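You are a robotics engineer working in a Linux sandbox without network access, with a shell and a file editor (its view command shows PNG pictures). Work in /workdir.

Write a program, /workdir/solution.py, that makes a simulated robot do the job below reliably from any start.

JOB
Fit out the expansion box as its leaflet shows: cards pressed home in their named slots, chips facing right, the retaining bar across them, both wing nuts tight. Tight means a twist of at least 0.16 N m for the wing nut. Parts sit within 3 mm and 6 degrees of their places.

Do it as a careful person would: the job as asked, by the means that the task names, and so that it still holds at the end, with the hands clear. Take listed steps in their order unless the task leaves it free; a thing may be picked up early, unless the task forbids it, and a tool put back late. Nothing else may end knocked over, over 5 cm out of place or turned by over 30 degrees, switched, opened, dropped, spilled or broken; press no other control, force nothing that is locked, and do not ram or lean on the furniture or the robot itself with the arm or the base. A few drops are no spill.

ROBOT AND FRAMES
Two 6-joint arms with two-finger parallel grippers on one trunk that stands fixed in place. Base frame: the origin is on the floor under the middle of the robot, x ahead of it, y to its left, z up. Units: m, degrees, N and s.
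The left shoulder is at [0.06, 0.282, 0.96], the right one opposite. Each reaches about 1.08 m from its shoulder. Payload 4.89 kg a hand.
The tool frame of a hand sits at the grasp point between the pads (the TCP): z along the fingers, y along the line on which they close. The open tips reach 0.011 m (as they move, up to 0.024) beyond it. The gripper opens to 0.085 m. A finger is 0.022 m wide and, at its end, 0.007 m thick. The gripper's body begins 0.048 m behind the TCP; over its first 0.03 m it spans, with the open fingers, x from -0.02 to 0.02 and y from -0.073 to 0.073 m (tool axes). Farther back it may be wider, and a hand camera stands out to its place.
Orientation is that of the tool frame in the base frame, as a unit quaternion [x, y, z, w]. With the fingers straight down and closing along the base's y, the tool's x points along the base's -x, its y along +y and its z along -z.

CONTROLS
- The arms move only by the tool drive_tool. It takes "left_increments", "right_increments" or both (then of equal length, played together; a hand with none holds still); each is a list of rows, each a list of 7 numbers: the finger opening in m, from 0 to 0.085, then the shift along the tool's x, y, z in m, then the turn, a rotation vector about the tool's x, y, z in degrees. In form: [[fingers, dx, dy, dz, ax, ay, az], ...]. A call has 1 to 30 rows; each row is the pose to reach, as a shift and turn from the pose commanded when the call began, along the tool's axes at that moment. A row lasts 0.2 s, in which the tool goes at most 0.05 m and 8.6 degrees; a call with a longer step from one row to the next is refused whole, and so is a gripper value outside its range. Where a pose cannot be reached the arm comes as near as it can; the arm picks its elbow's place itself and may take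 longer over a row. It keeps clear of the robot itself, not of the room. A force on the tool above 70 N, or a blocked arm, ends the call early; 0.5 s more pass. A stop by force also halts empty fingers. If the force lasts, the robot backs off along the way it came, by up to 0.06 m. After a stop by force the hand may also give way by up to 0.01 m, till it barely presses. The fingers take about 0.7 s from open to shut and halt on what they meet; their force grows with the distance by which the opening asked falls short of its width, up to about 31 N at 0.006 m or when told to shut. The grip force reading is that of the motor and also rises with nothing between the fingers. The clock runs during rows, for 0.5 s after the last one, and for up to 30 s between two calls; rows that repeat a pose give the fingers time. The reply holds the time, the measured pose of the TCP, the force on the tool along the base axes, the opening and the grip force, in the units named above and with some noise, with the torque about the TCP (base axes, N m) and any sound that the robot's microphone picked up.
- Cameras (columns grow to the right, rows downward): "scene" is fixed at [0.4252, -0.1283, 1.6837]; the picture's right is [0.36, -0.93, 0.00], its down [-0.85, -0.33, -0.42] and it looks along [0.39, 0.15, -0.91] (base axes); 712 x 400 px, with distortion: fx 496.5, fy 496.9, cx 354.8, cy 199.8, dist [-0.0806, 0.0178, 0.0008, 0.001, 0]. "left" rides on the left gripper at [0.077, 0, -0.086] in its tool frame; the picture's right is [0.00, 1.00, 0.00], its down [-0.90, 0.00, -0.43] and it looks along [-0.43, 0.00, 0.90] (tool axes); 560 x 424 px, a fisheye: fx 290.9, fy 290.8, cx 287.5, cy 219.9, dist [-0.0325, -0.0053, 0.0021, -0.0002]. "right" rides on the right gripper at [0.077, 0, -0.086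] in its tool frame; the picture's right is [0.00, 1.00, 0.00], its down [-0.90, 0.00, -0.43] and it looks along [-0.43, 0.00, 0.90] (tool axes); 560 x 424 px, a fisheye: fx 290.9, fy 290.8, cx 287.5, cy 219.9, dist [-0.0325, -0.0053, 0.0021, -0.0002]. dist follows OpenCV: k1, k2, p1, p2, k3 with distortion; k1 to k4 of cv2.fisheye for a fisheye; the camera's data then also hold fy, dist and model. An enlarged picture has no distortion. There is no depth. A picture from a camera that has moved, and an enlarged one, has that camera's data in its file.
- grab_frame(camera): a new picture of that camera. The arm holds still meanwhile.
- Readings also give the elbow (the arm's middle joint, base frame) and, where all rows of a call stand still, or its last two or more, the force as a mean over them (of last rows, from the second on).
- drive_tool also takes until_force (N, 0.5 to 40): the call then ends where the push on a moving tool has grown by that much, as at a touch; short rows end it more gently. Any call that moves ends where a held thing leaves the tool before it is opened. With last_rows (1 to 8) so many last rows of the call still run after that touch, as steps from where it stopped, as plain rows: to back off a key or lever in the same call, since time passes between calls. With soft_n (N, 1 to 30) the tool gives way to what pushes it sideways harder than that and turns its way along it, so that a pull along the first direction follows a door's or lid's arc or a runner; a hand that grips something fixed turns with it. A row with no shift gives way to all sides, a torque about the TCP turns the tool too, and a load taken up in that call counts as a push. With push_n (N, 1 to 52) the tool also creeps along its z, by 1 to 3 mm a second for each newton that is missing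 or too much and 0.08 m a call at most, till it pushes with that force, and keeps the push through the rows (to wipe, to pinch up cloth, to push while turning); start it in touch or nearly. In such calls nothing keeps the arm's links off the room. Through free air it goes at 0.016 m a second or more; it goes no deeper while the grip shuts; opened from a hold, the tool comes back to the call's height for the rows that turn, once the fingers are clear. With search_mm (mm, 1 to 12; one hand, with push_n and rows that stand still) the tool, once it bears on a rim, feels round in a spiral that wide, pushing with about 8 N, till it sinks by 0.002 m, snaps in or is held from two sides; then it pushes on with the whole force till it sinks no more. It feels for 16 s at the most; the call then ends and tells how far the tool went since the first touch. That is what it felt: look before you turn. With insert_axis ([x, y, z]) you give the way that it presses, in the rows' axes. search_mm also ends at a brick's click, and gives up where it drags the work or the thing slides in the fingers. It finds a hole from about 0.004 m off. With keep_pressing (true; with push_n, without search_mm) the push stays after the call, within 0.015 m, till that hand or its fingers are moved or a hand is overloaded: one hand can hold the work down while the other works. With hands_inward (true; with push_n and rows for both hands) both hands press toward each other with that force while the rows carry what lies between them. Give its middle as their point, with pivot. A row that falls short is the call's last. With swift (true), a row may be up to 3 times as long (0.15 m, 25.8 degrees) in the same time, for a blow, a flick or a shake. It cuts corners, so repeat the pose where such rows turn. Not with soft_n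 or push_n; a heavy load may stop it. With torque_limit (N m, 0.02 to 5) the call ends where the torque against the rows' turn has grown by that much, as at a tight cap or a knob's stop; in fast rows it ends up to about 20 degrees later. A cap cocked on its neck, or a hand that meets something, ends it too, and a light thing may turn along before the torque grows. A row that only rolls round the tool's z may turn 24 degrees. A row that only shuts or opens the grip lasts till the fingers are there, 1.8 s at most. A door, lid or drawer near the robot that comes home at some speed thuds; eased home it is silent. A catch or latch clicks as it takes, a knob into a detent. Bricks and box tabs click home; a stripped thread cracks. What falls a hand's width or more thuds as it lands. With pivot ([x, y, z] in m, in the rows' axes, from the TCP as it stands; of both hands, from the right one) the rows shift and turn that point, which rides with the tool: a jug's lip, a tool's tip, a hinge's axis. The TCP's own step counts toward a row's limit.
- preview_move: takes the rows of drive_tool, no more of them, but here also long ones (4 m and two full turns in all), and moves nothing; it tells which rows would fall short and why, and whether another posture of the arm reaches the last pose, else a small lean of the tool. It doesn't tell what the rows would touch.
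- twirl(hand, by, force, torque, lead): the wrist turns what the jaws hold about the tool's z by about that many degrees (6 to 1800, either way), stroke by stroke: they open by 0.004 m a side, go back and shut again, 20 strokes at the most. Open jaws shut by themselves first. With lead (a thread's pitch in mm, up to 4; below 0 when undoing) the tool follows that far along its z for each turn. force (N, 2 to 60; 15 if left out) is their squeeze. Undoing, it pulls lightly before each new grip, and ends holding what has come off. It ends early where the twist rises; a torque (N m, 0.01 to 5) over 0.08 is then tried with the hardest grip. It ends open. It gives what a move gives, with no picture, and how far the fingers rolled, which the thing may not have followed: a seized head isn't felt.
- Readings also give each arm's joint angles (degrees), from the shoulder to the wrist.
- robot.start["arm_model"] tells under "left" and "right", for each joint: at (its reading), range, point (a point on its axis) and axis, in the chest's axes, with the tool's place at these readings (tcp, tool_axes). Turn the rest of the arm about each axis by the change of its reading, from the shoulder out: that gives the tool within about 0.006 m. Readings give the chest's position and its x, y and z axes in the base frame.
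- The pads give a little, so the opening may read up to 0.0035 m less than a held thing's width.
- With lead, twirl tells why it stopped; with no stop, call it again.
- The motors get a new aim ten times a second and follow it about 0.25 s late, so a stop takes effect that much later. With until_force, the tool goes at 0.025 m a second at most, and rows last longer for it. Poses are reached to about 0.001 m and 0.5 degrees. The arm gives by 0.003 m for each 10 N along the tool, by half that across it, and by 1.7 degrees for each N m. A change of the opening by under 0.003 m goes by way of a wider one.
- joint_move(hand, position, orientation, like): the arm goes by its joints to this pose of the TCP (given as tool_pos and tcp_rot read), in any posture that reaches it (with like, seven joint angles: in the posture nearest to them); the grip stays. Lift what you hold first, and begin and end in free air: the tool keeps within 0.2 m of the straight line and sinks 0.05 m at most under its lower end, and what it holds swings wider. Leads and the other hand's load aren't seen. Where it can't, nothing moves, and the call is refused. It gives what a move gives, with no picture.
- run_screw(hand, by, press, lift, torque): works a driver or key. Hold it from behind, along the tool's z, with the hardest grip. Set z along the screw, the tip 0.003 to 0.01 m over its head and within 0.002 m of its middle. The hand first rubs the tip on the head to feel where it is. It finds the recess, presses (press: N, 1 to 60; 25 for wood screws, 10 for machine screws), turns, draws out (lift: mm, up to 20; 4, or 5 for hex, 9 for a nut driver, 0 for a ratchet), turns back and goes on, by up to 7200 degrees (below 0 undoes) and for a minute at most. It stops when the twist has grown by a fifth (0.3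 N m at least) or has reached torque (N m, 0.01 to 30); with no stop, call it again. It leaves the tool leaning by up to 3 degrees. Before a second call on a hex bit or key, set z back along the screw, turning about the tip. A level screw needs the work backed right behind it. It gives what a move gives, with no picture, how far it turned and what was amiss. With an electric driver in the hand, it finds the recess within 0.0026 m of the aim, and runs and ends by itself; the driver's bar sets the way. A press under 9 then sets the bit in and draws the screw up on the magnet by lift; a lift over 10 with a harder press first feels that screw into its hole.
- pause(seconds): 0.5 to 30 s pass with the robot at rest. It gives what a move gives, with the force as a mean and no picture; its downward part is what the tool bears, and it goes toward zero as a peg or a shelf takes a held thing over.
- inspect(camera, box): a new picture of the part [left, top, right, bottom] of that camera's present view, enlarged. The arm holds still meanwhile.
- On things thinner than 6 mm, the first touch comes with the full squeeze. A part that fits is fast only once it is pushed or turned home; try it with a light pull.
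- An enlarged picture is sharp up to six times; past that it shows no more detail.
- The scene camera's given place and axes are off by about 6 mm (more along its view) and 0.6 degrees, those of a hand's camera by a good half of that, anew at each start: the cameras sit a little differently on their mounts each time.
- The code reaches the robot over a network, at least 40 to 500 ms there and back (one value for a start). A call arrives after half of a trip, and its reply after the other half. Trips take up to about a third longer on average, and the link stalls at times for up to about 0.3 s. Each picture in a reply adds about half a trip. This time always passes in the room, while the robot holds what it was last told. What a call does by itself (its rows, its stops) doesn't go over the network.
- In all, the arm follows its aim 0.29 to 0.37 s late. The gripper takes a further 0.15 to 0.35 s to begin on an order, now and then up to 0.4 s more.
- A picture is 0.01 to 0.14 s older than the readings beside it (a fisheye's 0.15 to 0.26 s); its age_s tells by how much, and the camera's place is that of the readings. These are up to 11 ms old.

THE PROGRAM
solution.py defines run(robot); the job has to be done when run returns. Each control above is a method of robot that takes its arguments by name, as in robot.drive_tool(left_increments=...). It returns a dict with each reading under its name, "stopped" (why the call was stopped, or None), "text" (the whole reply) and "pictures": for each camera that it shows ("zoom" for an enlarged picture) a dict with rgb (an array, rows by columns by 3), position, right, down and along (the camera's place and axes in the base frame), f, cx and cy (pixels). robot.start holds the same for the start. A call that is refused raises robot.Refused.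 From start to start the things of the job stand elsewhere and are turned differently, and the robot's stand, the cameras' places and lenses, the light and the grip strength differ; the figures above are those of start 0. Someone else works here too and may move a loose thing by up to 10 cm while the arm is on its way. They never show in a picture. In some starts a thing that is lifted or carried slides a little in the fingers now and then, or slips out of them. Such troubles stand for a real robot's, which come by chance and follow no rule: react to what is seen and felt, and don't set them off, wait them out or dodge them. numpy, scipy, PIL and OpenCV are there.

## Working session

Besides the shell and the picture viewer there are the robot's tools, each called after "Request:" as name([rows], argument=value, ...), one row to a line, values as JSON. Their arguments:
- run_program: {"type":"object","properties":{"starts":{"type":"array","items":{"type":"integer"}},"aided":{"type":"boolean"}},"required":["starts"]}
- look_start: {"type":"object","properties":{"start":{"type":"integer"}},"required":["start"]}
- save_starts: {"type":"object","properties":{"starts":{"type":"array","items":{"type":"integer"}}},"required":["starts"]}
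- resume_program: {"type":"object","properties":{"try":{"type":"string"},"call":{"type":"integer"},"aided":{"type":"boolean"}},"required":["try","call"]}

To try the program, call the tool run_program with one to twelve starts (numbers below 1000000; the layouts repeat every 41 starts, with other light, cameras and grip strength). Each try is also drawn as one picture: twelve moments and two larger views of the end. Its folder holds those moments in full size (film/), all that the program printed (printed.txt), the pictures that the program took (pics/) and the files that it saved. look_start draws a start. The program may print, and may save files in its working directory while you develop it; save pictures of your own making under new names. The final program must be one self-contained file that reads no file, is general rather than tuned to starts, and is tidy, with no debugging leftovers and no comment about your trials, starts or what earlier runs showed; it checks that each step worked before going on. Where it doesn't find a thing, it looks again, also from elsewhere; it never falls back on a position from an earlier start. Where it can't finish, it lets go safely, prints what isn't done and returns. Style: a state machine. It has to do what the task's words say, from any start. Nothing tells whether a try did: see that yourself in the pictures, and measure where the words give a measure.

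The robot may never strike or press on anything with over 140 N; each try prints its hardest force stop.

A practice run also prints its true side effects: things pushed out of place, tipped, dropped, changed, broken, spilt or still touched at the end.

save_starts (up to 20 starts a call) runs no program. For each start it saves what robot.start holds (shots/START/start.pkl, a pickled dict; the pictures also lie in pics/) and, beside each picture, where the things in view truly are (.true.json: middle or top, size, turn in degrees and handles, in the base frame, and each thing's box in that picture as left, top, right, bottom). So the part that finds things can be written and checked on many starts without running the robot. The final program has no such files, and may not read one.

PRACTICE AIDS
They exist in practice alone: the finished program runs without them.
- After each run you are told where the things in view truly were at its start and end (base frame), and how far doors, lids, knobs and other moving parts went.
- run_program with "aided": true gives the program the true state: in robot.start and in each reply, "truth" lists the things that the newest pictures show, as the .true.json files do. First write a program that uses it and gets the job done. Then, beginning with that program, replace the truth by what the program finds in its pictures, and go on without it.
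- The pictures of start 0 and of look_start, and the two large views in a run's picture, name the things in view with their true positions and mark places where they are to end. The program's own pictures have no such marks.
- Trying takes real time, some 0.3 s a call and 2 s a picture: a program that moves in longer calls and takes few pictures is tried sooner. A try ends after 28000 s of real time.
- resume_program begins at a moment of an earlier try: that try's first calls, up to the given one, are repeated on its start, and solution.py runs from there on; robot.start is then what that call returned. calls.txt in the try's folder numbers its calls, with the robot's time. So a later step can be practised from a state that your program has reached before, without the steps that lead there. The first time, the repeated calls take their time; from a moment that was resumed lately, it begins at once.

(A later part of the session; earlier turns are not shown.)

```bash
cd /workdir/dev; ls; wc -l src/*; cat build.sh; cat src/a_head.py src/b_robot.py src/c_parts.py
```

```text
build.sh
cal.pkl
cal0.pkl
cal1.pkl
chips.pkl
e1.py
e2.py
e3.py
e4.py
e5.py
e6.py
e7.py
e8.py
e9.py
ed.py
g1.py
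g2.py
g3.py
g4.py
g5.py
g6.py
g7.py
g8.py
gal.py
geo.py
lay.py
off.py
old
r1.py
show.py
show2.py
shp.py
src
sv.py
t1.py
t10.py
t2.py
t3.py
t4.py
t5.py
t6.py
t7.py
t8.py
t9.py
t_ik.py
t_plan.py
t_plan2.py
v1.py
v10.py
v11.py
v12.py
v13.py
v14.py
v15.py
v2.py
v3.py
v4.py
v5.py
v6.py
v7.py
v8.py
v9.py
x_lib.py
z_dev.py
  165 src/a_head.py
   72 src/b_robot.py
  188 src/c_parts.py
  136 src/d_arm.py
  255 src/e_vision.py
  149 src/f_find.py
   89 src/f_loose.py
  110 src/g_moves.py
  182 src/h_looks.py
   68 src/i_plans.py
  330 src/j_job.py
 1744 total
#!/bin/bash
# build.sh            -> the final file;  build.sh dev ['extra line'] -> with the logging tail
cd /workdir/dev/src
if [ -n "$1" ]; then cat [a-p]_*.py ../z_dev.py > /workdir/solution.py; echo "$2" >> /workdir/solution.py; else cat [a-p]_*.py > /workdir/solution.py; fi
python3 -m py_compile /workdir/solution.py && wc -l /workdir/solution.py
"""Fits out the expansion box: five cards, the retaining bar, two wing nuts.

Poses are 4 x 4 matrices, in the base frame unless named otherwise; units are m, degrees and N.
A solid is a pair of corners (low, high) of a block in its owner's frame.
"""
import itertools
from dataclasses import dataclass, field, replace
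from functools import cached_property

import cv2
import numpy as np
from numpy.linalg import inv, norm
from scipy.spatial.transform import Rotation

UP = np.array([0.0, 0.0, 1.0])


# ---------------------------------------------------------------------------------------- poses

def pose(position=(0, 0, 0), turn=(0, 0, 0)):
    """A pose from a position and a rotation vector."""
    result = np.eye(4)
    result[:3, :3] = cv2.Rodrigues(np.radians(np.array(turn, float)))[0]
    result[:3, 3] = position
    return result


def level(position, yaw):
    return pose(position, UP * yaw)


def put(frame, points):
    """Points given in a frame, as that frame's parent sees them."""
    return np.asarray(points, float) @ frame[:3, :3].T + frame[:3, 3]


def shifted(frame, shift):
    return pose(shift) @ frame


def turned(frame, point, turn):
    """A pose turned about a point of the base frame."""
    return pose(point, turn) @ pose(-np.asarray(point)) @ frame


def turn_of(frame):
    return Rotation.from_matrix(frame[:3, :3]).as_rotvec(degrees=True)


def heading(vector):
    return np.degrees(np.arctan2(vector[1], vector[0]))


def direction(yaw):
    return np.array([np.cos(np.radians(yaw)), np.sin(np.radians(yaw)), 0.0])


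def between(first, last, share):
    """The pose so far along the straight way from one pose to another."""
    result = first @ pose(turn=share * turn_of(inv(first) @ last))
    result[:3, 3] += share * (last[:3, 3] - first[:3, 3])
    return result


def tool_pose(point, yaw, lean=0.0, depth=0.0):
    """The tool with its fingers down and its camera facing along yaw. A lean tips the fingers
    that way too. The point lies on the tool's axis, depth beyond the TCP."""
    return level(point, yaw) @ pose(turn=(0, 180 - lean, 0)) @ pose((0, 0, -depth))


# --------------------------------------------------------------------------------------- solids

def block(x, y, z):
    """A solid from three spans; a single number stands for a span of that much each way."""
    return np.array([(-s, s) if np.isscalar(s) else sorted(s) for s in (x, y, z)], float).T


def corners(solids):
    return np.array([c for solid in solids for c in itertools.product(*solid.T)])


def shell(solids, spacing=0.008):
    """Points spread over the faces of solids."""
    points = []
    for low, high in solids:
        steps = [np.linspace(a, b, int((b - a) / spacing) + 2) for a, b in zip(low, high)]
        grid = np.stack(np.meshgrid(*steps), -1).reshape(-1, 3)
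        points.append(grid[((grid == low) | (grid == high)).any(1)])
    return np.concatenate(points)


def distance(points, solids):
    """The least distance from points to solids; below 0 where one lies inside."""
    if not len(points):
        return np.inf
    solids = np.asarray(solids)
    out = np.maximum(solids[:, 0] - points[:, None], points[:, None] - solids[:, 1])
    return (norm(np.maximum(out, 0), axis=2) + np.minimum(out.max(2), 0)).min()


def entry(eye, rays, solids):
    """How many times its length each ray must be drawn out from the eye to meet a solid."""
    solids = np.asarray(solids)
    a, b = ((solids[:, k] - eye) / (rays[:, None] + 1e-12) for k in (0, 1))
    enter, leave = np.minimum(a, b).max(2), np.maximum(a, b).min(2)
    return np.where((enter < leave) & (enter > 0), enter, np.inf).min(1)


def hidden(eye, points, solids):
    """Which points have a solid between them and the eye."""
    return entry(eye, points - eye, solids) < 1 - 0.0015 / norm(points - eye, axis=1)


def filling(solids, spacing):
    """Grains that fill solids. A grain is two vectors: its place and its areas as seen along x, y and z."""
    grains = []
    for low, high in solids:
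        size = high - low
        cells = list(itertools.product(*[(np.arange(count) + 0.5) / count for count in np.ceil(size / spacing)]))
        grains += [(low + size * cell, size.prod() / size / len(cells)) for cell in cells]
    return np.array(grains)


def rectangle(x, y):
    (x0, y0, _), (x1, y1, _) = block(x, y, 0)
    return [(x0, y0), (x1, y0), (x1, y1), (x0, y1)]


def circle(radius, x=0.0, count=16):
    """A counter-clockwise outline whose sides touch a circle."""
    reach = radius / np.cos(np.pi / count)
    return [(reach * direction(yaw))[:2] + (x, 0) for yaw in np.arange(count) * 360 / count]


def prism(outline, top, bottom=None, spacing=0.004, frame=np.eye(4)):
    """Edge samples of an outline (counter-clockwise; clockwise for a hole) drawn out along z.
    A sample is four vectors: its place, its direction and the normals of the two faces that meet there."""
    def line(first, last, *faces):
        count = max(1, round(norm(last - first) / spacing))
        return [(first + (last - first) * (k + 0.5) / count, (last - first) / norm(last - first), *faces)
                for k in range(count)]

    points = np.c_[outline, np.zeros(len(outline))]
    sides = np.cross(np.roll(points, -1, 0) - points, UP)
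    sides /= norm(sides, axis=1, keepdims=True)
    samples = []
    for first, last, side, earlier in zip(points, np.roll(points, -1, 0), sides, np.roll(sides, 1, 0)):
        samples += line(first + top * UP, last + top * UP, UP, UP if bottom is None else side)
        if bottom is not None:
            samples += line(first + bottom * UP, last + bottom * UP, -UP, side)
            if top - bottom > spacing and side @ earlier < 0.5:
                samples += line(first + bottom * UP, first + top * UP, side, earlier)
    samples = np.array(samples) @ frame[:3, :3].T
    samples[:, 0] += frame[:3, 3]
    return samples


def stressed(edges, axis, weight):
    """Edge samples in which those that run along an axis count so many times."""
    return np.repeat(edges, np.where(np.abs(edges[:, 1, axis]) > 0.9, weight, 1), axis=0)


def patch(colour, xs, ys, z):
    """Spots of a colour on a grid. A spot is two vectors: its place and its colour."""
    return np.array([((x, y, z), colour) for x in xs for y in ys], float)


# ------------------------------------------------------------------------------------ the robot

SIDES = {"left": 1, "right": -1}
SHOULDER = np.array([0.06, -0.42, 0.96])     # on the right arm's first axis; the left mirrors it
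UPPER_ARM, FOREARM = 0.425, 0.392
WRIST_ASIDE, WRIST_AHEAD, WRIST_TO_TCP = 0.134, 0.1, 0.242
LINK_RADIUS = 0.055
ROLL_RANGE = 172.0
CAMERA_MOUNT = pose((0.077, 0, -0.087), (0, -25.5, 0)) @ pose(turn=(0, 0, 90))
WIDE_OPEN = 0.085


@dataclass
class Posture:
    slack: float            # reach left over; below 0 the pose is out of reach
    folded: bool            # the elbow is bent too far, or leans back toward the trunk
    locked: bool            # the wrist is nearly straight
    swing: float            # heading of the arm's plane
    roll: float             # the last joint, counted about the tool's z
    links: np.ndarray       # points along the wrist and the forearm


def posture(side, tool):
    """How an arm stands for a pose of its tool, elbow up."""
    mirror = np.array([1.0, -side, 1.0])
    x, z = tool[:3, 0] * mirror, tool[:3, 2] * mirror
    wrist = tool[:3, 3] * mirror - WRIST_TO_TCP * z - SHOULDER
    radius = max(norm(wrist[:2]), WRIST_ASIDE)
    swing = heading(wrist) - np.degrees(np.arcsin(WRIST_ASIDE / radius))
    ahead, aside = direction(swing), direction(swing + 90)
    link = np.cross(z, aside)
    straightness = norm(link)
    link /= straightness
    bend = wrist - WRIST_AHEAD * link
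    end = bend - WRIST_ASIDE * aside
    span = norm(end)
    lift = np.arctan2(end[2], end @ ahead) + np.arccos(np.clip(
        (span ** 2 + UPPER_ARM ** 2 - FOREARM ** 2) / (2 * span * UPPER_ARM), -1, 1))
    elbow = UPPER_ARM * (np.cos(lift) * ahead + np.sin(lift) * UP)
    links = np.vstack([np.linspace(wrist + 0.06 * z, wrist, 2), np.linspace(wrist, bend, 3)[1:],
                       np.linspace(bend, end, 3)[1:], np.linspace(end, elbow, 7)[1:]])
    roll = np.degrees(np.arctan2(np.cross(x, link) @ z, -x @ link))
    return Posture(UPPER_ARM + FOREARM - span, span < 0.25 or lift > np.radians(122), straightness < 0.4,
                   -side * swing, -side * roll, (links + SHOULDER) * mirror)


def tip_depth(opening):
    """How far the finger tips reach beyond the TCP."""
    return np.interp(opening, (0.025, 0.04, 0.055, 0.07, 0.085), (0.024, 0.0232, 0.021, 0.017, 0.011))


def hand_solids(opening):
    half, tip, knuckles = opening / 2, tip_depth(opening), min(0.065 + 0.11 * opening, 0.073)
    solids = [block(0.039, 0.039, (-0.16, -0.075)), block(0.02, knuckles, (-0.08, -0.048)),
              block((0.03, 0.1), 0.024, (-0.118, -0.082)), block((-0.052, 0), 0.03, (-0.125, -0.083))]
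    for sign in (1, -1):
        solids += [block(0.011, (sign * half, sign * (half + 0.007)), (tip - 0.038, tip)),
                   block(0.0115, (sign * half, sign * (half + 0.0135)), (tip - 0.04, tip - 0.005)),
                   block(0.0195, (sign * half, sign * min(half + 0.046, 0.073)), (-0.05, tip - 0.042))]
    return np.array(solids)


def clearance(side, tool, opening, points):
    """The least distance from the hand, the wrist and the forearm to any of the points."""
    if not len(points):
        return np.inf
    local = put(inv(tool), points)
    links = posture(side, tool).links
    return min(distance(local[norm(local, axis=1) < 0.25], hand_solids(opening)),
               np.sqrt(((points[:, None] - links) ** 2).sum(2).min()) - LINK_RADIUS)


# ------------------------------------------------------------------------------------ the parts
# Box: origin on the table under the tub's middle, slots along x, labels on the -y side.
# Card: origin on top of the handle, chips toward +x. Bar: origin on its top, length along x.
# Nut: origin under the hub, wings along x.

TABLE_HEIGHT = 0.74          # a first guess; it is measured on the box
# Colours are shares of red, green and blue, less a third each, with the box's cream as white.
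COLOURS = {"memory": (-0.115, 0.125, -0.01), "video": (-0.145, -0.04, 0.185), "sound": (0.24, -0.12, -0.12),
           "disk": (0.15, 0.065, -0.215), "printer": (-0.03, -0.13, 0.16)}    # in the order of slots and steps
GREEN, STEEL, WOOD = COLOURS["memory"], (-0.022, -0.002, 0.024), (0.07, 0.007, -0.077)
SLOT_X = {name: 0.036 * (index - 2) for index, name in enumerate(COLOURS)}
POST_X = (-0.104, 0.104)
MAIN_BOARD, RIM, GUIDE_TOP, STUD_TOP = 0.0117, 0.062, 0.066, 0.119
LABEL_Y = (-0.07854, -0.06466)
CARD_HOME, CARD_IN_HOLDER, CARD_HEIGHT, BOARD_HEIGHT = 0.104, 0.091, 0.086, 0.077
BAR_HOME, BAR_ON_REST, BAR_THICKNESS = 0.113, 0.023, 0.008
HUB_HEIGHT, HUB_WIDTH, WING_HEIGHT, WING_SPAN = 0.009, 0.013, 0.017, 0.033

BOX_SOLIDS = np.array(
    [block(0.115, (-0.08, -0.06), (0, RIM)), block(0.115, (0.06, 0.0628), (0, RIM))]
    + [block((s * 0.112, s * 0.115), 0.06, (0, RIM)) for s in (1, -1)]
    + [block((x - r, x + r), r, (0, top)) for x in POST_X
       for r, top in ((0.0055, 0.103), (0.003, STUD_TOP))]
    + [block((x - 0.005, x + 0.005), (s * 0.051, s * 0.06), (0, GUIDE_TOP))
       for x in SLOT_X.values() for s in (1, -1)])
CARD_SOLIDS = np.array([block(0.006, 0.027, (-0.016, 0)), block(0.0008, 0.055, (-BOARD_HEIGHT, -0.008)),
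                        block(0.0008, (-0.038, 0.018), (-CARD_HEIGHT, -BOARD_HEIGHT))])
BAR_SOLIDS = np.array([block(0.114, 0.01, (-BAR_THICKNESS, 0))])
NUT_SOLIDS = np.array([block(0.0045, 0.0045, (0, HUB_HEIGHT))]
                      + [block((s * 0.009, s * 0.015), 0.0015, (0.006, 0.015)) for s in (1, -1)])
HOLDER_SOLIDS = np.array([block(0.03, 0.045, (-CARD_IN_HOLDER, -0.067))])    # the stretch around one card
REST_SOLIDS = np.array([block(0.08, 0.025, (-BAR_ON_REST, -0.018))]
                       + [block((s * 0.062, s * 0.078), 0.025, (-0.018, -BAR_THICKNESS)) for s in (1, -1)])


@dataclass(eq=False)
class Model:
    """What a camera is to see of a thing."""
    solids: np.ndarray
    edges: np.ndarray
    spots: np.ndarray
    trust: float            # the share of its edges that a true fit bears out


NO_SPOTS = np.zeros((0, 2, 3))
BOX = Model(
    BOX_SOLIDS,
    np.concatenate([prism(rectangle((x - 0.01644, x + 0.01644), LABEL_Y), RIM) for x in SLOT_X.values()]
                   + [stressed(prism(outline, z, spacing=0.006), 1, 2) for outline, z in (
                       (rectangle(0.1149, (-0.08, 0.0628)), RIM), (rectangle(0.112, 0.06), RIM),
                       (rectangle(0.0921, 0.0361), MAIN_BOARD))]),
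    np.concatenate([patch(0.7 * np.array(COLOURS[name]), x + np.linspace(-0.013, 0.013, 3), (-0.076, -0.067), RIM)
                    for name, x in SLOT_X.items()]
                   + [patch(GREEN, (-0.054, -0.018, 0.018, 0.054), (-0.015, 0.015), MAIN_BOARD)]),
    0.45)

CARD_EDGES = stressed(np.concatenate([prism(rectangle(0.0058, 0.0267), -0.0003, -0.0155),
                                      prism(rectangle(0.0008, 0.0551), -0.008, -BOARD_HEIGHT)]), 0, 5)
BAR_MODEL = Model(
    BAR_SOLIDS,
    np.concatenate([stressed(prism(rectangle(0.114, 0.01), 0, -0.0077, 0.005), 1, 2)]
                   + [prism(circle(0.00385, x)[::-1], 0) for x in POST_X]),
    patch(STEEL, np.linspace(-0.094, 0.094, 9), (-0.006, 0.006), 0), 0.74)
WING = [(0.0063, 0.0018), (0.012, 0.004), (0.0165, 0.01), (0.0165, 0.015), (0.014, 0.017), (0.01, 0.016),
        (0.0053, 0.0087)]
NUT_MODEL = Model(
    NUT_SOLIDS,
    np.concatenate([prism(circle(0.00575), HUB_HEIGHT), prism(circle(0.00306), HUB_HEIGHT), prism(circle(0.007), 0)]
                   + [prism(WING, 0.0016, -0.0016, 0.0015, level((0, 0, 0), yaw) @ pose(turn=(90, 0, 0))) for yaw in (0, 180)]),
    NO_SPOTS, 0.65)


# Models for a part that may show any of its sides.
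UPSIDE_DOWN = pose(turn=(0, 180, 0))
CARD_OUTLINE = [(-0.0551, -0.008), (-0.0551, -BOARD_HEIGHT), (-0.038, -BOARD_HEIGHT), (-0.038, -CARD_HEIGHT),
                (0.018, -CARD_HEIGHT), (0.018, -BOARD_HEIGHT), (0.0551, -BOARD_HEIGHT), (0.0551, -0.008)]
LOOSE_CARD = Model(
    CARD_SOLIDS,
    np.concatenate([prism(rectangle(0.0058, 0.0267), -0.0003, -0.0155, 0.002),
                    prism(CARD_OUTLINE, 0.0008, -0.0008, frame=level((0, 0, 0), 90) @ pose(turn=(90, 0, 0)))]),
    NO_SPOTS, 0.6)
LOOSE_BAR = Model(
    BAR_SOLIDS,
    np.concatenate([BAR_MODEL.edges] + [prism(circle(0.00385, x)[::-1], 0.0077, frame=UPSIDE_DOWN) for x in POST_X]),
    NO_SPOTS, 0.62)
LOOSE_NUT = Model(
    NUT_SOLIDS,
    np.concatenate([NUT_MODEL.edges] + [prism(circle(radius), 0, frame=UPSIDE_DOWN) for radius in (0.007, 0.00306)]),
    NO_SPOTS, 0.65)


def card_model(colour):
    return Model(CARD_SOLIDS, CARD_EDGES, np.concatenate(
        [patch(colour, (-0.0045, 0.0045), np.linspace(-0.024, 0.024, 7), 0),
         patch(colour, (0,), (-0.05, -0.04, 0.04, 0.05), -0.008)]), 0.66)


LEANS = (0, 5, -5, 10, -10, 15, -15, 20, -20, 25, -25, 30, -30)


@dataclass(eq=False)
class Grasp:
    tool: np.ndarray        # the tool's pose in the part's frame
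    width: float            # of the part between the pads
    opening: float          # of the fingers as they come and go
    cost: float


def tip_grasp(point, yaw, lean, width, opening, cost=0.0):
    """A grasp that sets the finger tips at a point; with a lean, their lower corners."""
    across = np.clip(lean / 15, -1, 1) * 0.008
    tool = tool_pose(point, yaw, lean, tip_depth(width)) @ pose((-across, 0, 0))
    return Grasp(tool, width, opening, cost + abs(lean) / 40)


CARD_GRASPS = [Grasp(tool_pose((0, 0, -0.008), yaw, lean, depth), 0.012, 0.022, cost + abs(lean) / 40)
               for depth, cost in ((0.004, 0), (0.01, 0.2), (0.016, 0.5)) for yaw in (90, -90) for lean in LEANS]
BAR_GRASPS = [tip_grasp((x, 0, z), yaw, lean, 0.02, 0.036, cost + abs(x) * 5)
              for z, reach, cost in ((-0.013, 0.047, 0), (-0.006, 0.075, 0.7)) for x in np.linspace(-reach, reach, 5)
              for yaw in (0, 180) for lean in LEANS]
NUT_GRASPS = [tip_grasp((0, 0, 0.002), yaw, lean, width, width + 0.013, cost)
              for yaws, width, cost in (((90, -90), WING_SPAN, 0), ((0, 180), HUB_WIDTH, 0.3))
              for yaw in yaws for lean in LEANS + (35, -35)]


@dataclass(eq=False)
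class Shape:
    """What all parts of a kind share."""
    solids: np.ndarray
    loose: Model
    grasps: list
    rest: float             # height of the origin over the table where the part is laid out
    stand: np.ndarray       # solids of what it is laid out on
    lift: float             # how far it must rise there to be free
    entry: float            # how far over its place it first meets the box
    release: float          # how far over its place it is let go
    play: tuple             # how far it may shift and turn in the fingers
    turns: tuple            # the yaws in which it fits its place
    sweep: tuple = (0,)     # yaws that it passes through while it is set in

    @cached_property
    def middle(self):
        return corners(self.solids).min(0) / 2 + corners(self.solids).max(0) / 2

    @cached_property
    def radius(self):
        return norm(corners(self.solids) - self.middle, axis=1).max()

    @cached_property
    def grains(self):
        return filling(self.solids, min(self.radius / 6, 0.0115))

    @cached_property
    def area(self):
        """The most that it shows of itself."""
        return self.grains[:, 1].sum(0).max()


CARD = Shape(CARD_SOLIDS, LOOSE_CARD, CARD_GRASPS, CARD_IN_HOLDER, HOLDER_SOLIDS, 0.092, GUIDE_TOP + BOARD_HEIGHT - CARD_HOME,
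             0, (0.0015, 0.004, 0.016, 5, 1, 1), (0,))
BAR = Shape(BAR_SOLIDS, LOOSE_BAR, BAR_GRASPS, BAR_ON_REST, REST_SOLIDS, 0.03, STUD_TOP + BAR_THICKNESS - BAR_HOME,
            0.006, (0.004, 0.0015, 0.012, 1.5, 6, 1), (0, 180))
NUT = Shape(NUT_SOLIDS, LOOSE_NUT, NUT_GRASPS, 0, (), 0.03, STUD_TOP - BAR_HOME,
            STUD_TOP - BAR_HOME, (0.0015, 0.003, 0.01, 10, 3, 3), tuple(range(0, 360, 15)), (0, -45, -90))


@dataclass(eq=False)
class Part:
    name: str
    shape: Shape
    seat: np.ndarray            # its place, in the box's frame
    model: Model
    origin: np.ndarray = None   # where it was first seen
    pose: np.ndarray = None     # where it was last seen
    failed: list = field(default_factory=list)      # grasps that did not work
    misses: int = 0             # tries to set it in that did not work
    seated: bool = False
    done: bool = False


def parts_in_order():
    return ([Part(f"{name} card", CARD, pose((SLOT_X[name], 0, CARD_HOME)), card_model(colour))
             for name, colour in COLOURS.items()]
            + [Part("retaining bar", BAR, pose((0, 0, BAR_HOME)), BAR_MODEL)]
            + [Part(f"{side} wing nut", NUT, pose((x, 0, BAR_HOME)), NUT_MODEL)
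               for side, x in zip(("left", "right"), POST_X)])
```

```bash
cd /workdir/dev; cat src/d_arm.py src/e_vision.py
```

```text
# ------------------------------------------------------------------------------- arm and camera

class Trouble(Exception):
    """A step did not work out; the state machine looks again and repeats it."""


class Slipped(Trouble):
    """What the hand held has left it."""


class Arm:
    """One arm with its gripper and camera. aim is the pose last commanded, tool the one measured."""

    def __init__(self, robot, name):
        self.robot, self.name, self.side = robot, name, SIDES[name]
        self.shoulder = SHOULDER * (1, -self.side, 1)
        self.partner = None     # the other arm
        self.lens = robot.start["pictures"][name]
        self.mount, self.balance, self.calibrated = CAMERA_MOUNT, np.float32([0.9, 0.96, 1.16]), False
        self.heard = ""
        self.note(robot.start)
        self.aim, self.opening, self.still = self.tool, min(self.width, WIDE_OPEN), True
        self.load = None        # the part in the fingers
        self.held = None        # its pose in the tool's frame

    def note(self, reply):
        self.tool = pose(reply[f"{self.name}_tool_pos"])
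        self.tool[:3, :3] = Rotation.from_quat(reply[f"{self.name}_tcp_rot"]).as_matrix()
        self.width = reply[f"{self.name}_grip_width"]
        self.force = np.array(reply.get(f"{self.name}_mean force", reply[f"{self.name}_contact_force"]))
        self.moment = np.array(reply[f"{self.name}_moment"])
        self.heard += " ".join(line for line in reply["text"].splitlines() if line.startswith("heard"))

    def posture(self, tool):
        return posture(self.side, tool)

    def cargo(self):
        """Corners of what the hand holds, in the tool's frame."""
        return put(self.held, corners(self.load.shape.solids)) if self.load else np.zeros((0, 3))

    def drive(self, tools, **options):
        """Runs through poses, one to a row. Returns whether a touch or a twist ended it early."""
        while tools:
            steps = [inv(self.aim) @ tool for tool in tools[:30]]
            steps = list(itertools.takewhile(lambda step: norm(turn_of(step)) < 170, steps))
            rows = [[float(v) for v in (self.opening, *step[:3, 3], *turn_of(step))] for step in steps]
            reply = self.robot.drive_tool(**{f"{self.name}_increments": rows}, **options)
            self.note(reply)
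            self.aim, tools, self.still = tools[len(rows) - 1], tools[len(rows):], False
            miss = inv(self.aim) @ self.tool
            short = "short by" in reply["text"] and (norm(miss[:3, 3]) > 0.004 or norm(turn_of(miss)) > 2.5)
            if reply["stopped"] or short:
                self.aim = self.tool
            if self.load and (self.width < 0.001 or "held thing left" in str(reply["stopped"])):
                raise Slipped(f"the {self.load.name} slipped out of the {self.name} hand")
            if reply["stopped"] and options:
                return True
            if reply["stopped"] or short:
                raise Trouble(f"the {self.name} arm: {reply['stopped'] or 'a move fell short'}")
        return False

    def move(self, *goals, step=0.04, rest=2, **options):
        """Goes straight from pose to pose, then stands still for some rows."""
        tools = [self.aim]
        for goal in goals:
            start = tools[-1]
            change = inv(start) @ goal
            count = int(np.ceil(max(norm(change[:3, 3]) / step, norm(turn_of(change)) / 8) - 1e-6))
            tools += [between(start, goal, (k + 1) / count) for k in range(count)]
        return self.drive(tools[1:] + [goals[-1]] * rest, **options)

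    def shift(self, shift, **options):
        return self.move(shifted(self.aim, shift), **options)

    def feel(self, shift, force=4.0, step=0.004):
        """Moves by a shift unless something bars the way; a passing jolt does not count."""
        goal = shifted(self.aim, shift)
        for _ in range(5):
            before = self.tool[:3, 3]
            if not self.move(goal, step=step, rest=0, until_force=force):
                return True
            if (self.tool[:3, 3] - before) @ shift < 0.001 * norm(shift):
                break
        return False

    def roll(self, angle, goal=None, **options):
        """Turns about the tool's z, by any angle, and ends at a goal close to that if there is one."""
        angles = np.linspace(0, angle, int(abs(angle) / 18) + 2)[1:]
        tools = [self.aim @ level((0, 0, 0), part) for part in angles]
        if goal is not None:
            tools += [between(tools[-1], goal, 0.5), goal]
        return self.drive(tools, **options)

    def come_to_rest(self):
        """Waits in free air until the tool stands still."""
        if not self.still:
            for _ in range(4):
                before = self.tool
                self.wait()
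                if norm((self.tool - before)[:3, 3]) < 0.0005:
                    break
            self.aim, self.still = self.tool, True

    def settle(self, goal, point):
        """Brings the measured pose to a goal, judged at a point of the tool's frame."""
        for _ in range(4):
            self.come_to_rest()
            error = put(goal, point) - put(self.tool, point)
            if norm(error[:2]) < 0.0004 and abs(error[2]) < 0.001 and norm(turn_of(goal @ inv(self.tool))) < 0.5:
                return
            self.move(goal, rest=1)

    def grip(self, opening):
        self.opening = opening
        self.drive([self.aim])

    def wait(self, seconds=0.5):
        self.note(self.robot.pause(seconds=seconds))

    def whole_view(self):
        self.come_to_rest()
        return View(self, self.robot.grab_frame(camera=self.name)["pictures"][self.name])

    def view(self, points, margin=0.01):
        """An enlarged picture that takes in the points."""
        self.come_to_rest()
        local = put(inv(self.tool @ self.mount), points)
        pixels = project(self.lens, local)
        size = np.array(self.lens["rgb"].shape[1::-1])
        half = np.ptp(pixels, axis=0).max() / 2 + margin * self.lens["f"] / norm(local, axis=1).min()
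        half = np.clip(half, 40, 190)
        middle = np.clip((pixels.min(0) + pixels.max(0)) / 2, half, size - half)
        box = [int(v) for v in (*(middle - half), *(middle + half))]
        return View(self, self.robot.inspect(camera=self.name, box=box)["pictures"]["zoom"])


# ------------------------------------------------------------------------------------- pictures

def fisheye_radius(lens, angle):
    return angle * (1 + sum(k * angle ** (2 * i + 2) for i, k in enumerate(lens["dist"])))


def project(lens, points):
    """Pixel places of points given in a camera's frame."""
    if lens.get("model") == "fisheye":
        radius = np.maximum(np.hypot(points[..., :1], points[..., 1:2]), 1e-9)
        flat = points[..., :2] * fisheye_radius(lens, np.arctan2(radius, points[..., 2:])) / radius
    else:
        flat = points[..., :2] / np.maximum(points[..., 2:], 1e-6)
    return flat * np.float32([lens["f"], lens.get("fy", lens["f"])]) + np.float32([lens["cx"], lens["cy"]]) - 0.5


def likeness(tints, colour, palest=0.7):
    """From 0 to 1: how well tints match a colour, which may be somewhat paler or deeper."""
    colour = np.float32(colour)
    depth = np.clip((tints * colour).sum(-1) / (colour * colour).sum(-1), palest, 1.4)
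    return np.exp(-((tints - depth[..., None] * colour) ** 2).sum(-1) / 0.05 ** 2)


class View:
    """A picture from a hand's camera, with the pose of that hand."""

    def __init__(self, arm, picture):
        self.arm, self.lens = arm, picture
        self.image = cv2.GaussianBlur(picture["rgb"].astype(np.float32) * arm.balance, (0, 0), 0.7)
        self.size = np.array(self.image.shape[1::-1])
        axes = np.array([picture["right"], picture["down"], picture["along"]]).T
        self.tool = pose(arm.tool[:3, 3])
        self.tool[:3, :3] = Rotation.from_matrix(axes @ CAMERA_MOUNT[:3, :3].T).as_matrix()
        self.hands = [(owner.tool, hand_solids(owner.width)) for owner in (arm, arm.partner)]

    @property
    def camera(self):
        return self.tool @ self.arm.mount

    @property
    def eye(self):
        return self.camera[:3, 3]

    @cached_property
    def tints(self):
        return (self.image + 3) / (self.image + 3).sum(2, keepdims=True) - np.float32(1 / 3)

    @cached_property
    def faintest(self):
        """The least rise in level from pixel to pixel that stands out of the grain."""
        return max(1.2, 2.2 * np.median(norm(np.diff(self.image, axis=0), axis=2)))

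    @cached_property
    def edge_gaps(self):
        """For each of eight directions, how far every pixel is from an edge that runs that way."""
        smooth = cv2.GaussianBlur(self.image, (0, 0), 0.8)
        dx, dy = (cv2.Sobel(smooth, cv2.CV_32F, *order) for order in ((1, 0), (0, 1)))
        edges = cv2.Canny(dx.astype(np.int16), dy.astype(np.int16), 5 * self.faintest, 9 * self.faintest,
                          L2gradient=True) > 0
        runs = np.arctan2((2 * dx * dy).sum(2), (dx * dx - dy * dy).sum(2)) * 4 / np.pi + 4
        return np.stack([cv2.distanceTransform(np.uint8(~(edges & ((runs - k + 0.9) % 8 < 1.8))), cv2.DIST_L2, 3)
                         for k in range(8)])

    def pixels(self, points):
        return project(self.lens, put(inv(self.camera), points))

    def rays(self, pixels):
        """Directions in which pixels look."""
        lens = self.lens
        flat = (pixels + 0.5 - (lens["cx"], lens["cy"])) / (lens["f"], lens.get("fy", lens["f"]))
        radius = np.maximum(norm(flat, axis=1, keepdims=True), 1e-9)
        angle = np.arctan(radius)
        if lens.get("model") == "fisheye":
            angles = np.linspace(0, 1.5, 200)
            angle = np.interp(radius, fisheye_radius(lens, angles), angles)
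        return np.c_[flat / radius * np.sin(angle), np.cos(angle)] @ self.camera[:3, :3].T

    def at_height(self, pixels, height):
        rays = self.rays(pixels)
        return self.eye + rays * (height - self.eye[2]) / np.minimum(rays[:, 2:], -1e-3)

    def colours(self, pixels):
        """The picture at an array of pixel places with two leading axes."""
        return cv2.remap(self.image, pixels.astype(np.float32), None, cv2.INTER_LINEAR,
                         borderMode=cv2.BORDER_REPLICATE)

    def index(self, pixels):
        """Rows and columns of the nearest pixels."""
        return tuple(np.clip(pixels[..., k] + 0.5, 0, self.size[k] - 1).astype(np.int32) for k in (1, 0))

    def inside(self, pixels):
        return ((pixels > 3) & (pixels < self.size - 4)).all(-1)

    def shows(self, points, blockers=()):
        seen = self.inside(self.pixels(points))
        for frame, solids in [*self.hands, *blockers]:
            local = inv(frame)
            seen &= ~hidden(put(local, self.eye), put(local, points), solids)
        return seen

    def match(self, points, colours, blockers):
        """For those of the points that are in sight, how well they show their colours."""
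        return likeness(self.tints[self.index(self.pixels(points))], colours, 0.5)[self.shows(points, blockers)]


# --------------------------------------------------------------------------------- fitting models

def misfit(view, edges, spots, places, tolerance):
    """For each of many poses, from 0 to 1: how far the picture is from showing the edges and colours."""
    local = (inv(view.camera) @ places).astype(np.float32)
    turns, shifts = local[:, :3, :3].transpose(0, 2, 1), local[:, None, :3, 3]
    costs = []
    if len(edges):
        edges = edges.astype(np.float32)
        points = edges[:, 0] @ turns + shifts
        pixels = project(view.lens, points)
        run = project(view.lens, points + 0.001 * edges[:, 1] @ turns) - pixels
        ways = np.round(np.arctan2(run[..., 1], run[..., 0]) * 8 / np.pi).astype(np.int32) % 8
        eyes = -(turns @ local[:, :3, 3:])[..., 0]
        facing = np.maximum(*(eyes @ edges[:, k].T - (edges[:, 0] * edges[:, k]).sum(1) for k in (2, 3))) > 0
        limit = np.maximum(tolerance * view.lens["f"] / norm(shifts, axis=2), 2)
        gaps = np.minimum(view.edge_gaps[(ways, *view.index(pixels))] / limit, 1)
        costs.append((np.where(view.inside(pixels), gaps, 0.7) * facing).sum(1) / np.maximum(facing.sum(1), 1))
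    if len(spots):
        pixels = project(view.lens, spots[:, 0].astype(np.float32) @ turns + shifts)
        match = likeness(view.tints[view.index(pixels)], spots[:, 1], 0.5)
        costs.append(1 - (match * view.inside(pixels)).mean(1))
    return np.mean(costs, axis=0) if costs else np.ones(len(places))


def scatter(places, spread, count, generator):
    """So many poses near the given ones. A spread is three shifts and three turns, in the pose's frame."""
    offsets = generator.uniform(-1, 1, (count, 6)) * spread
    steps = np.tile(np.eye(4), (count, 1, 1))
    steps[:, :3, :3] = Rotation.from_rotvec(offsets[:, 3:], degrees=True).as_matrix()
    steps[:, :3, 3] = offsets[:, :3]
    return places[np.arange(count) % len(places)] @ steps


def narrow_down(sights, spots, places, spread, tolerance, rounds=3):
    """Keeps the poses that fit best and tries new ones ever closer to them. A sight is a view and
    the edges to look for in it. Returns the poses, best first, and their misfits."""
    generator = np.random.default_rng(0)
    for step in range(rounds + 1):
        costs = np.mean([misfit(view, edges[::len(edges) // 110 + 1], spots, places, tolerance)
                         for view, edges in sights], axis=0)
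        best = np.argsort(costs)[:30]
        if step == rounds:
            return places[best], costs[best]
        places = np.concatenate([places[best], scatter(places[best], spread, 1200, generator)])
        spread, tolerance = np.multiply(spread, 0.5), max(0.6 * tolerance, 0.001)


def visible(view, model, place, blockers):
    """The model's edge samples that a view should show."""
    edges = model.edges
    sight = put(inv(place), view.eye) - edges[:, 0]
    sight /= norm(sight, axis=1, keepdims=True)
    facing = (edges[:, 2:] * sight[:, None]).sum(2).max(1) > 0.02
    across = np.abs((edges[:, 1] * sight).sum(1)) < 0.997
    return edges[facing & across & view.shows(put(place, edges[:, 0]), [(place, model.solids), *blockers])]


def find_edges(view, edges, place, reach):
    """Looks across each edge sample for the edge in the picture. Returns a function that gives, for
    any pose, how far the samples that found one are from it, in metres."""
    points = put(place, edges[:, 0])
    pixels = view.pixels(points)
    run = view.pixels(put(place, edges[:, 0] + 1e-4 * edges[:, 1])) - pixels
    run /= norm(run, axis=1, keepdims=True)
    across = run[:, ::-1] * (1, -1)
    scale = np.median(norm(points - view.eye, axis=1)) / view.lens["f"]
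    reach = max(reach / scale, 1.5)
    steps = np.arange(-int(2 * reach) - 4, int(2 * reach) + 5) / 2
    lines = pixels[:, None] + steps[:, None] * across[:, None]
    profiles = np.mean([view.colours(lines + k * run[:, None]) for k in (-2, -1, 0, 1, 2)], axis=0)
    rise = norm(profiles[:, 4:] - profiles[:, :-4], axis=2) / 2
    before, here, after, steps = rise[:, :-2], rise[:, 1:-1], rise[:, 2:], steps[3:-3]
    peaks = (here >= before) & (here > after) & (here > view.faintest)
    choice = (peaks * np.sqrt(here) * np.exp(-(steps / reach) ** 2)).argmax(1)
    rows = np.flatnonzero(peaks.any(1))
    before, here, after = (a[rows, choice[rows]] for a in (before, here, after))
    offsets = steps[choice[rows]] + 0.25 * (before - after) / (before - 2 * here + after)
    found = (pixels[rows] * across[rows]).sum(1) + offsets
    return lambda at: ((view.pixels(put(at, edges[rows, 0])) * across[rows]).sum(1) - found) * scale


def adjust(errors, start, spread, width):
    """Least squares for offsets that are expected within a spread; errors over the width count little."""
    spread = np.asarray(spread, float)
    shares = np.divide(start, spread, out=np.zeros(len(spread)), where=spread > 0)
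    for _ in range(4):
        now = errors(shares * spread)
        slopes = np.array([errors((shares + 1e-3 * unit) * spread) - now for unit in np.eye(len(spread))]) / 1e-3
        weighted = slopes / (1 + (now / width) ** 2) * 8 / max(len(now), 1) / 0.0002 ** 2
        shares -= np.linalg.solve(weighted @ slopes.T + np.eye(len(spread)), weighted @ now + shares)
    return shares * spread


def locate(views, model, guess, spread, blockers=()):
    """The pose near a guess in which a model fits the views, and how far they bear it out, from 0 to 1."""
    def sights(place):
        found = [(view, visible(view, model, place, blockers)) for view in views]
        return [(view, edges) for view, edges in found if len(edges) > 10]

    def moved(offsets):
        return guess @ pose(offsets[:3], offsets[3:])

    def fit(start, scope, tolerance):
        if not sights(start):
            return guess, 0.0
        places = scatter(start[None], scope, 2500, np.random.default_rng(0))
        rough = inv(guess) @ narrow_down(sights(start), model.spots, places, np.multiply(scope, 0.25), tolerance)[0][0]
        offsets = np.r_[rough[:3, 3], turn_of(rough)]
        for reach in (0.0014, 0.0009, 0.0007):
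            seen = sights(moved(offsets))
            if not seen:
                return guess, 0.0
            gauges = [find_edges(view, edges, moved(offsets), reach) for view, edges in seen]
            offsets = adjust(lambda o: np.concatenate([gauge(moved(o)) for gauge in gauges]), offsets, spread, reach / 3)
        place = moved(offsets)
        borne_out = sum((np.abs(gauge(place)) < 0.0005).sum() for gauge in gauges) / sum(len(edges) for _, edges in seen)
        spots = put(place, model.spots[:, 0])
        match = np.concatenate([view.match(spots, model.spots[:, 1], blockers) for view in views])
        return place, borne_out * (min(match.mean() / 0.4, 1) if len(match) else 1)

    first = fit(guess, spread, max(max(spread[:3]) / 3, 0.0015))
    if first[1] > 0.95 or max(spread[:3]) <= 0.004:
        return first
    return max(first, fit(first[0], np.minimum(spread, (0.004, 0.004, 0.004, 2, 2, 2)), 0.001), key=lambda pair: pair[1])


def calibrate_camera(views, guess, blockers):
    """Finds how a hand's camera really sits, from views of the box. Returns the box's pose."""
    arm = views[0].arm
    fits = [(view, *locate([view], BOX, guess, (0.012, 0.012, 0.012, 1, 1, 3), blockers)) for view in views]
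    fits = [(view, place) for view, place, share in fits if share > BOX.trust]
    if len(fits) < 4:
        raise Trouble(f"the {arm.name} camera does not see the box well enough")

    def errors(offsets):
        arm.mount = CAMERA_MOUNT @ pose(offsets[6:9], offsets[9:])
        return np.concatenate([gauge(guess @ level(offsets[:3], offsets[5])) for gauge in gauges])

    offsets, spread = np.zeros(12), (0.05, 0.05, 0.05, 0, 0, 10, 0.02, 0.02, 0.02, 3, 3, 3)
    for width in (0.01, 0.0004, 0.0002):
        gauges = [find_edges(view, visible(view, BOX, place, blockers), place, 0.0008) for view, place in fits]
        offsets = adjust(errors, offsets, spread, width)
        left, box = np.median(np.abs(errors(offsets))), guess @ level(offsets[:3], offsets[5])
        fits = [(view, box) for view, _ in fits]
    if left > 0.0004:
        raise Trouble(f"the views of the {arm.name} camera do not agree")
    return box
```

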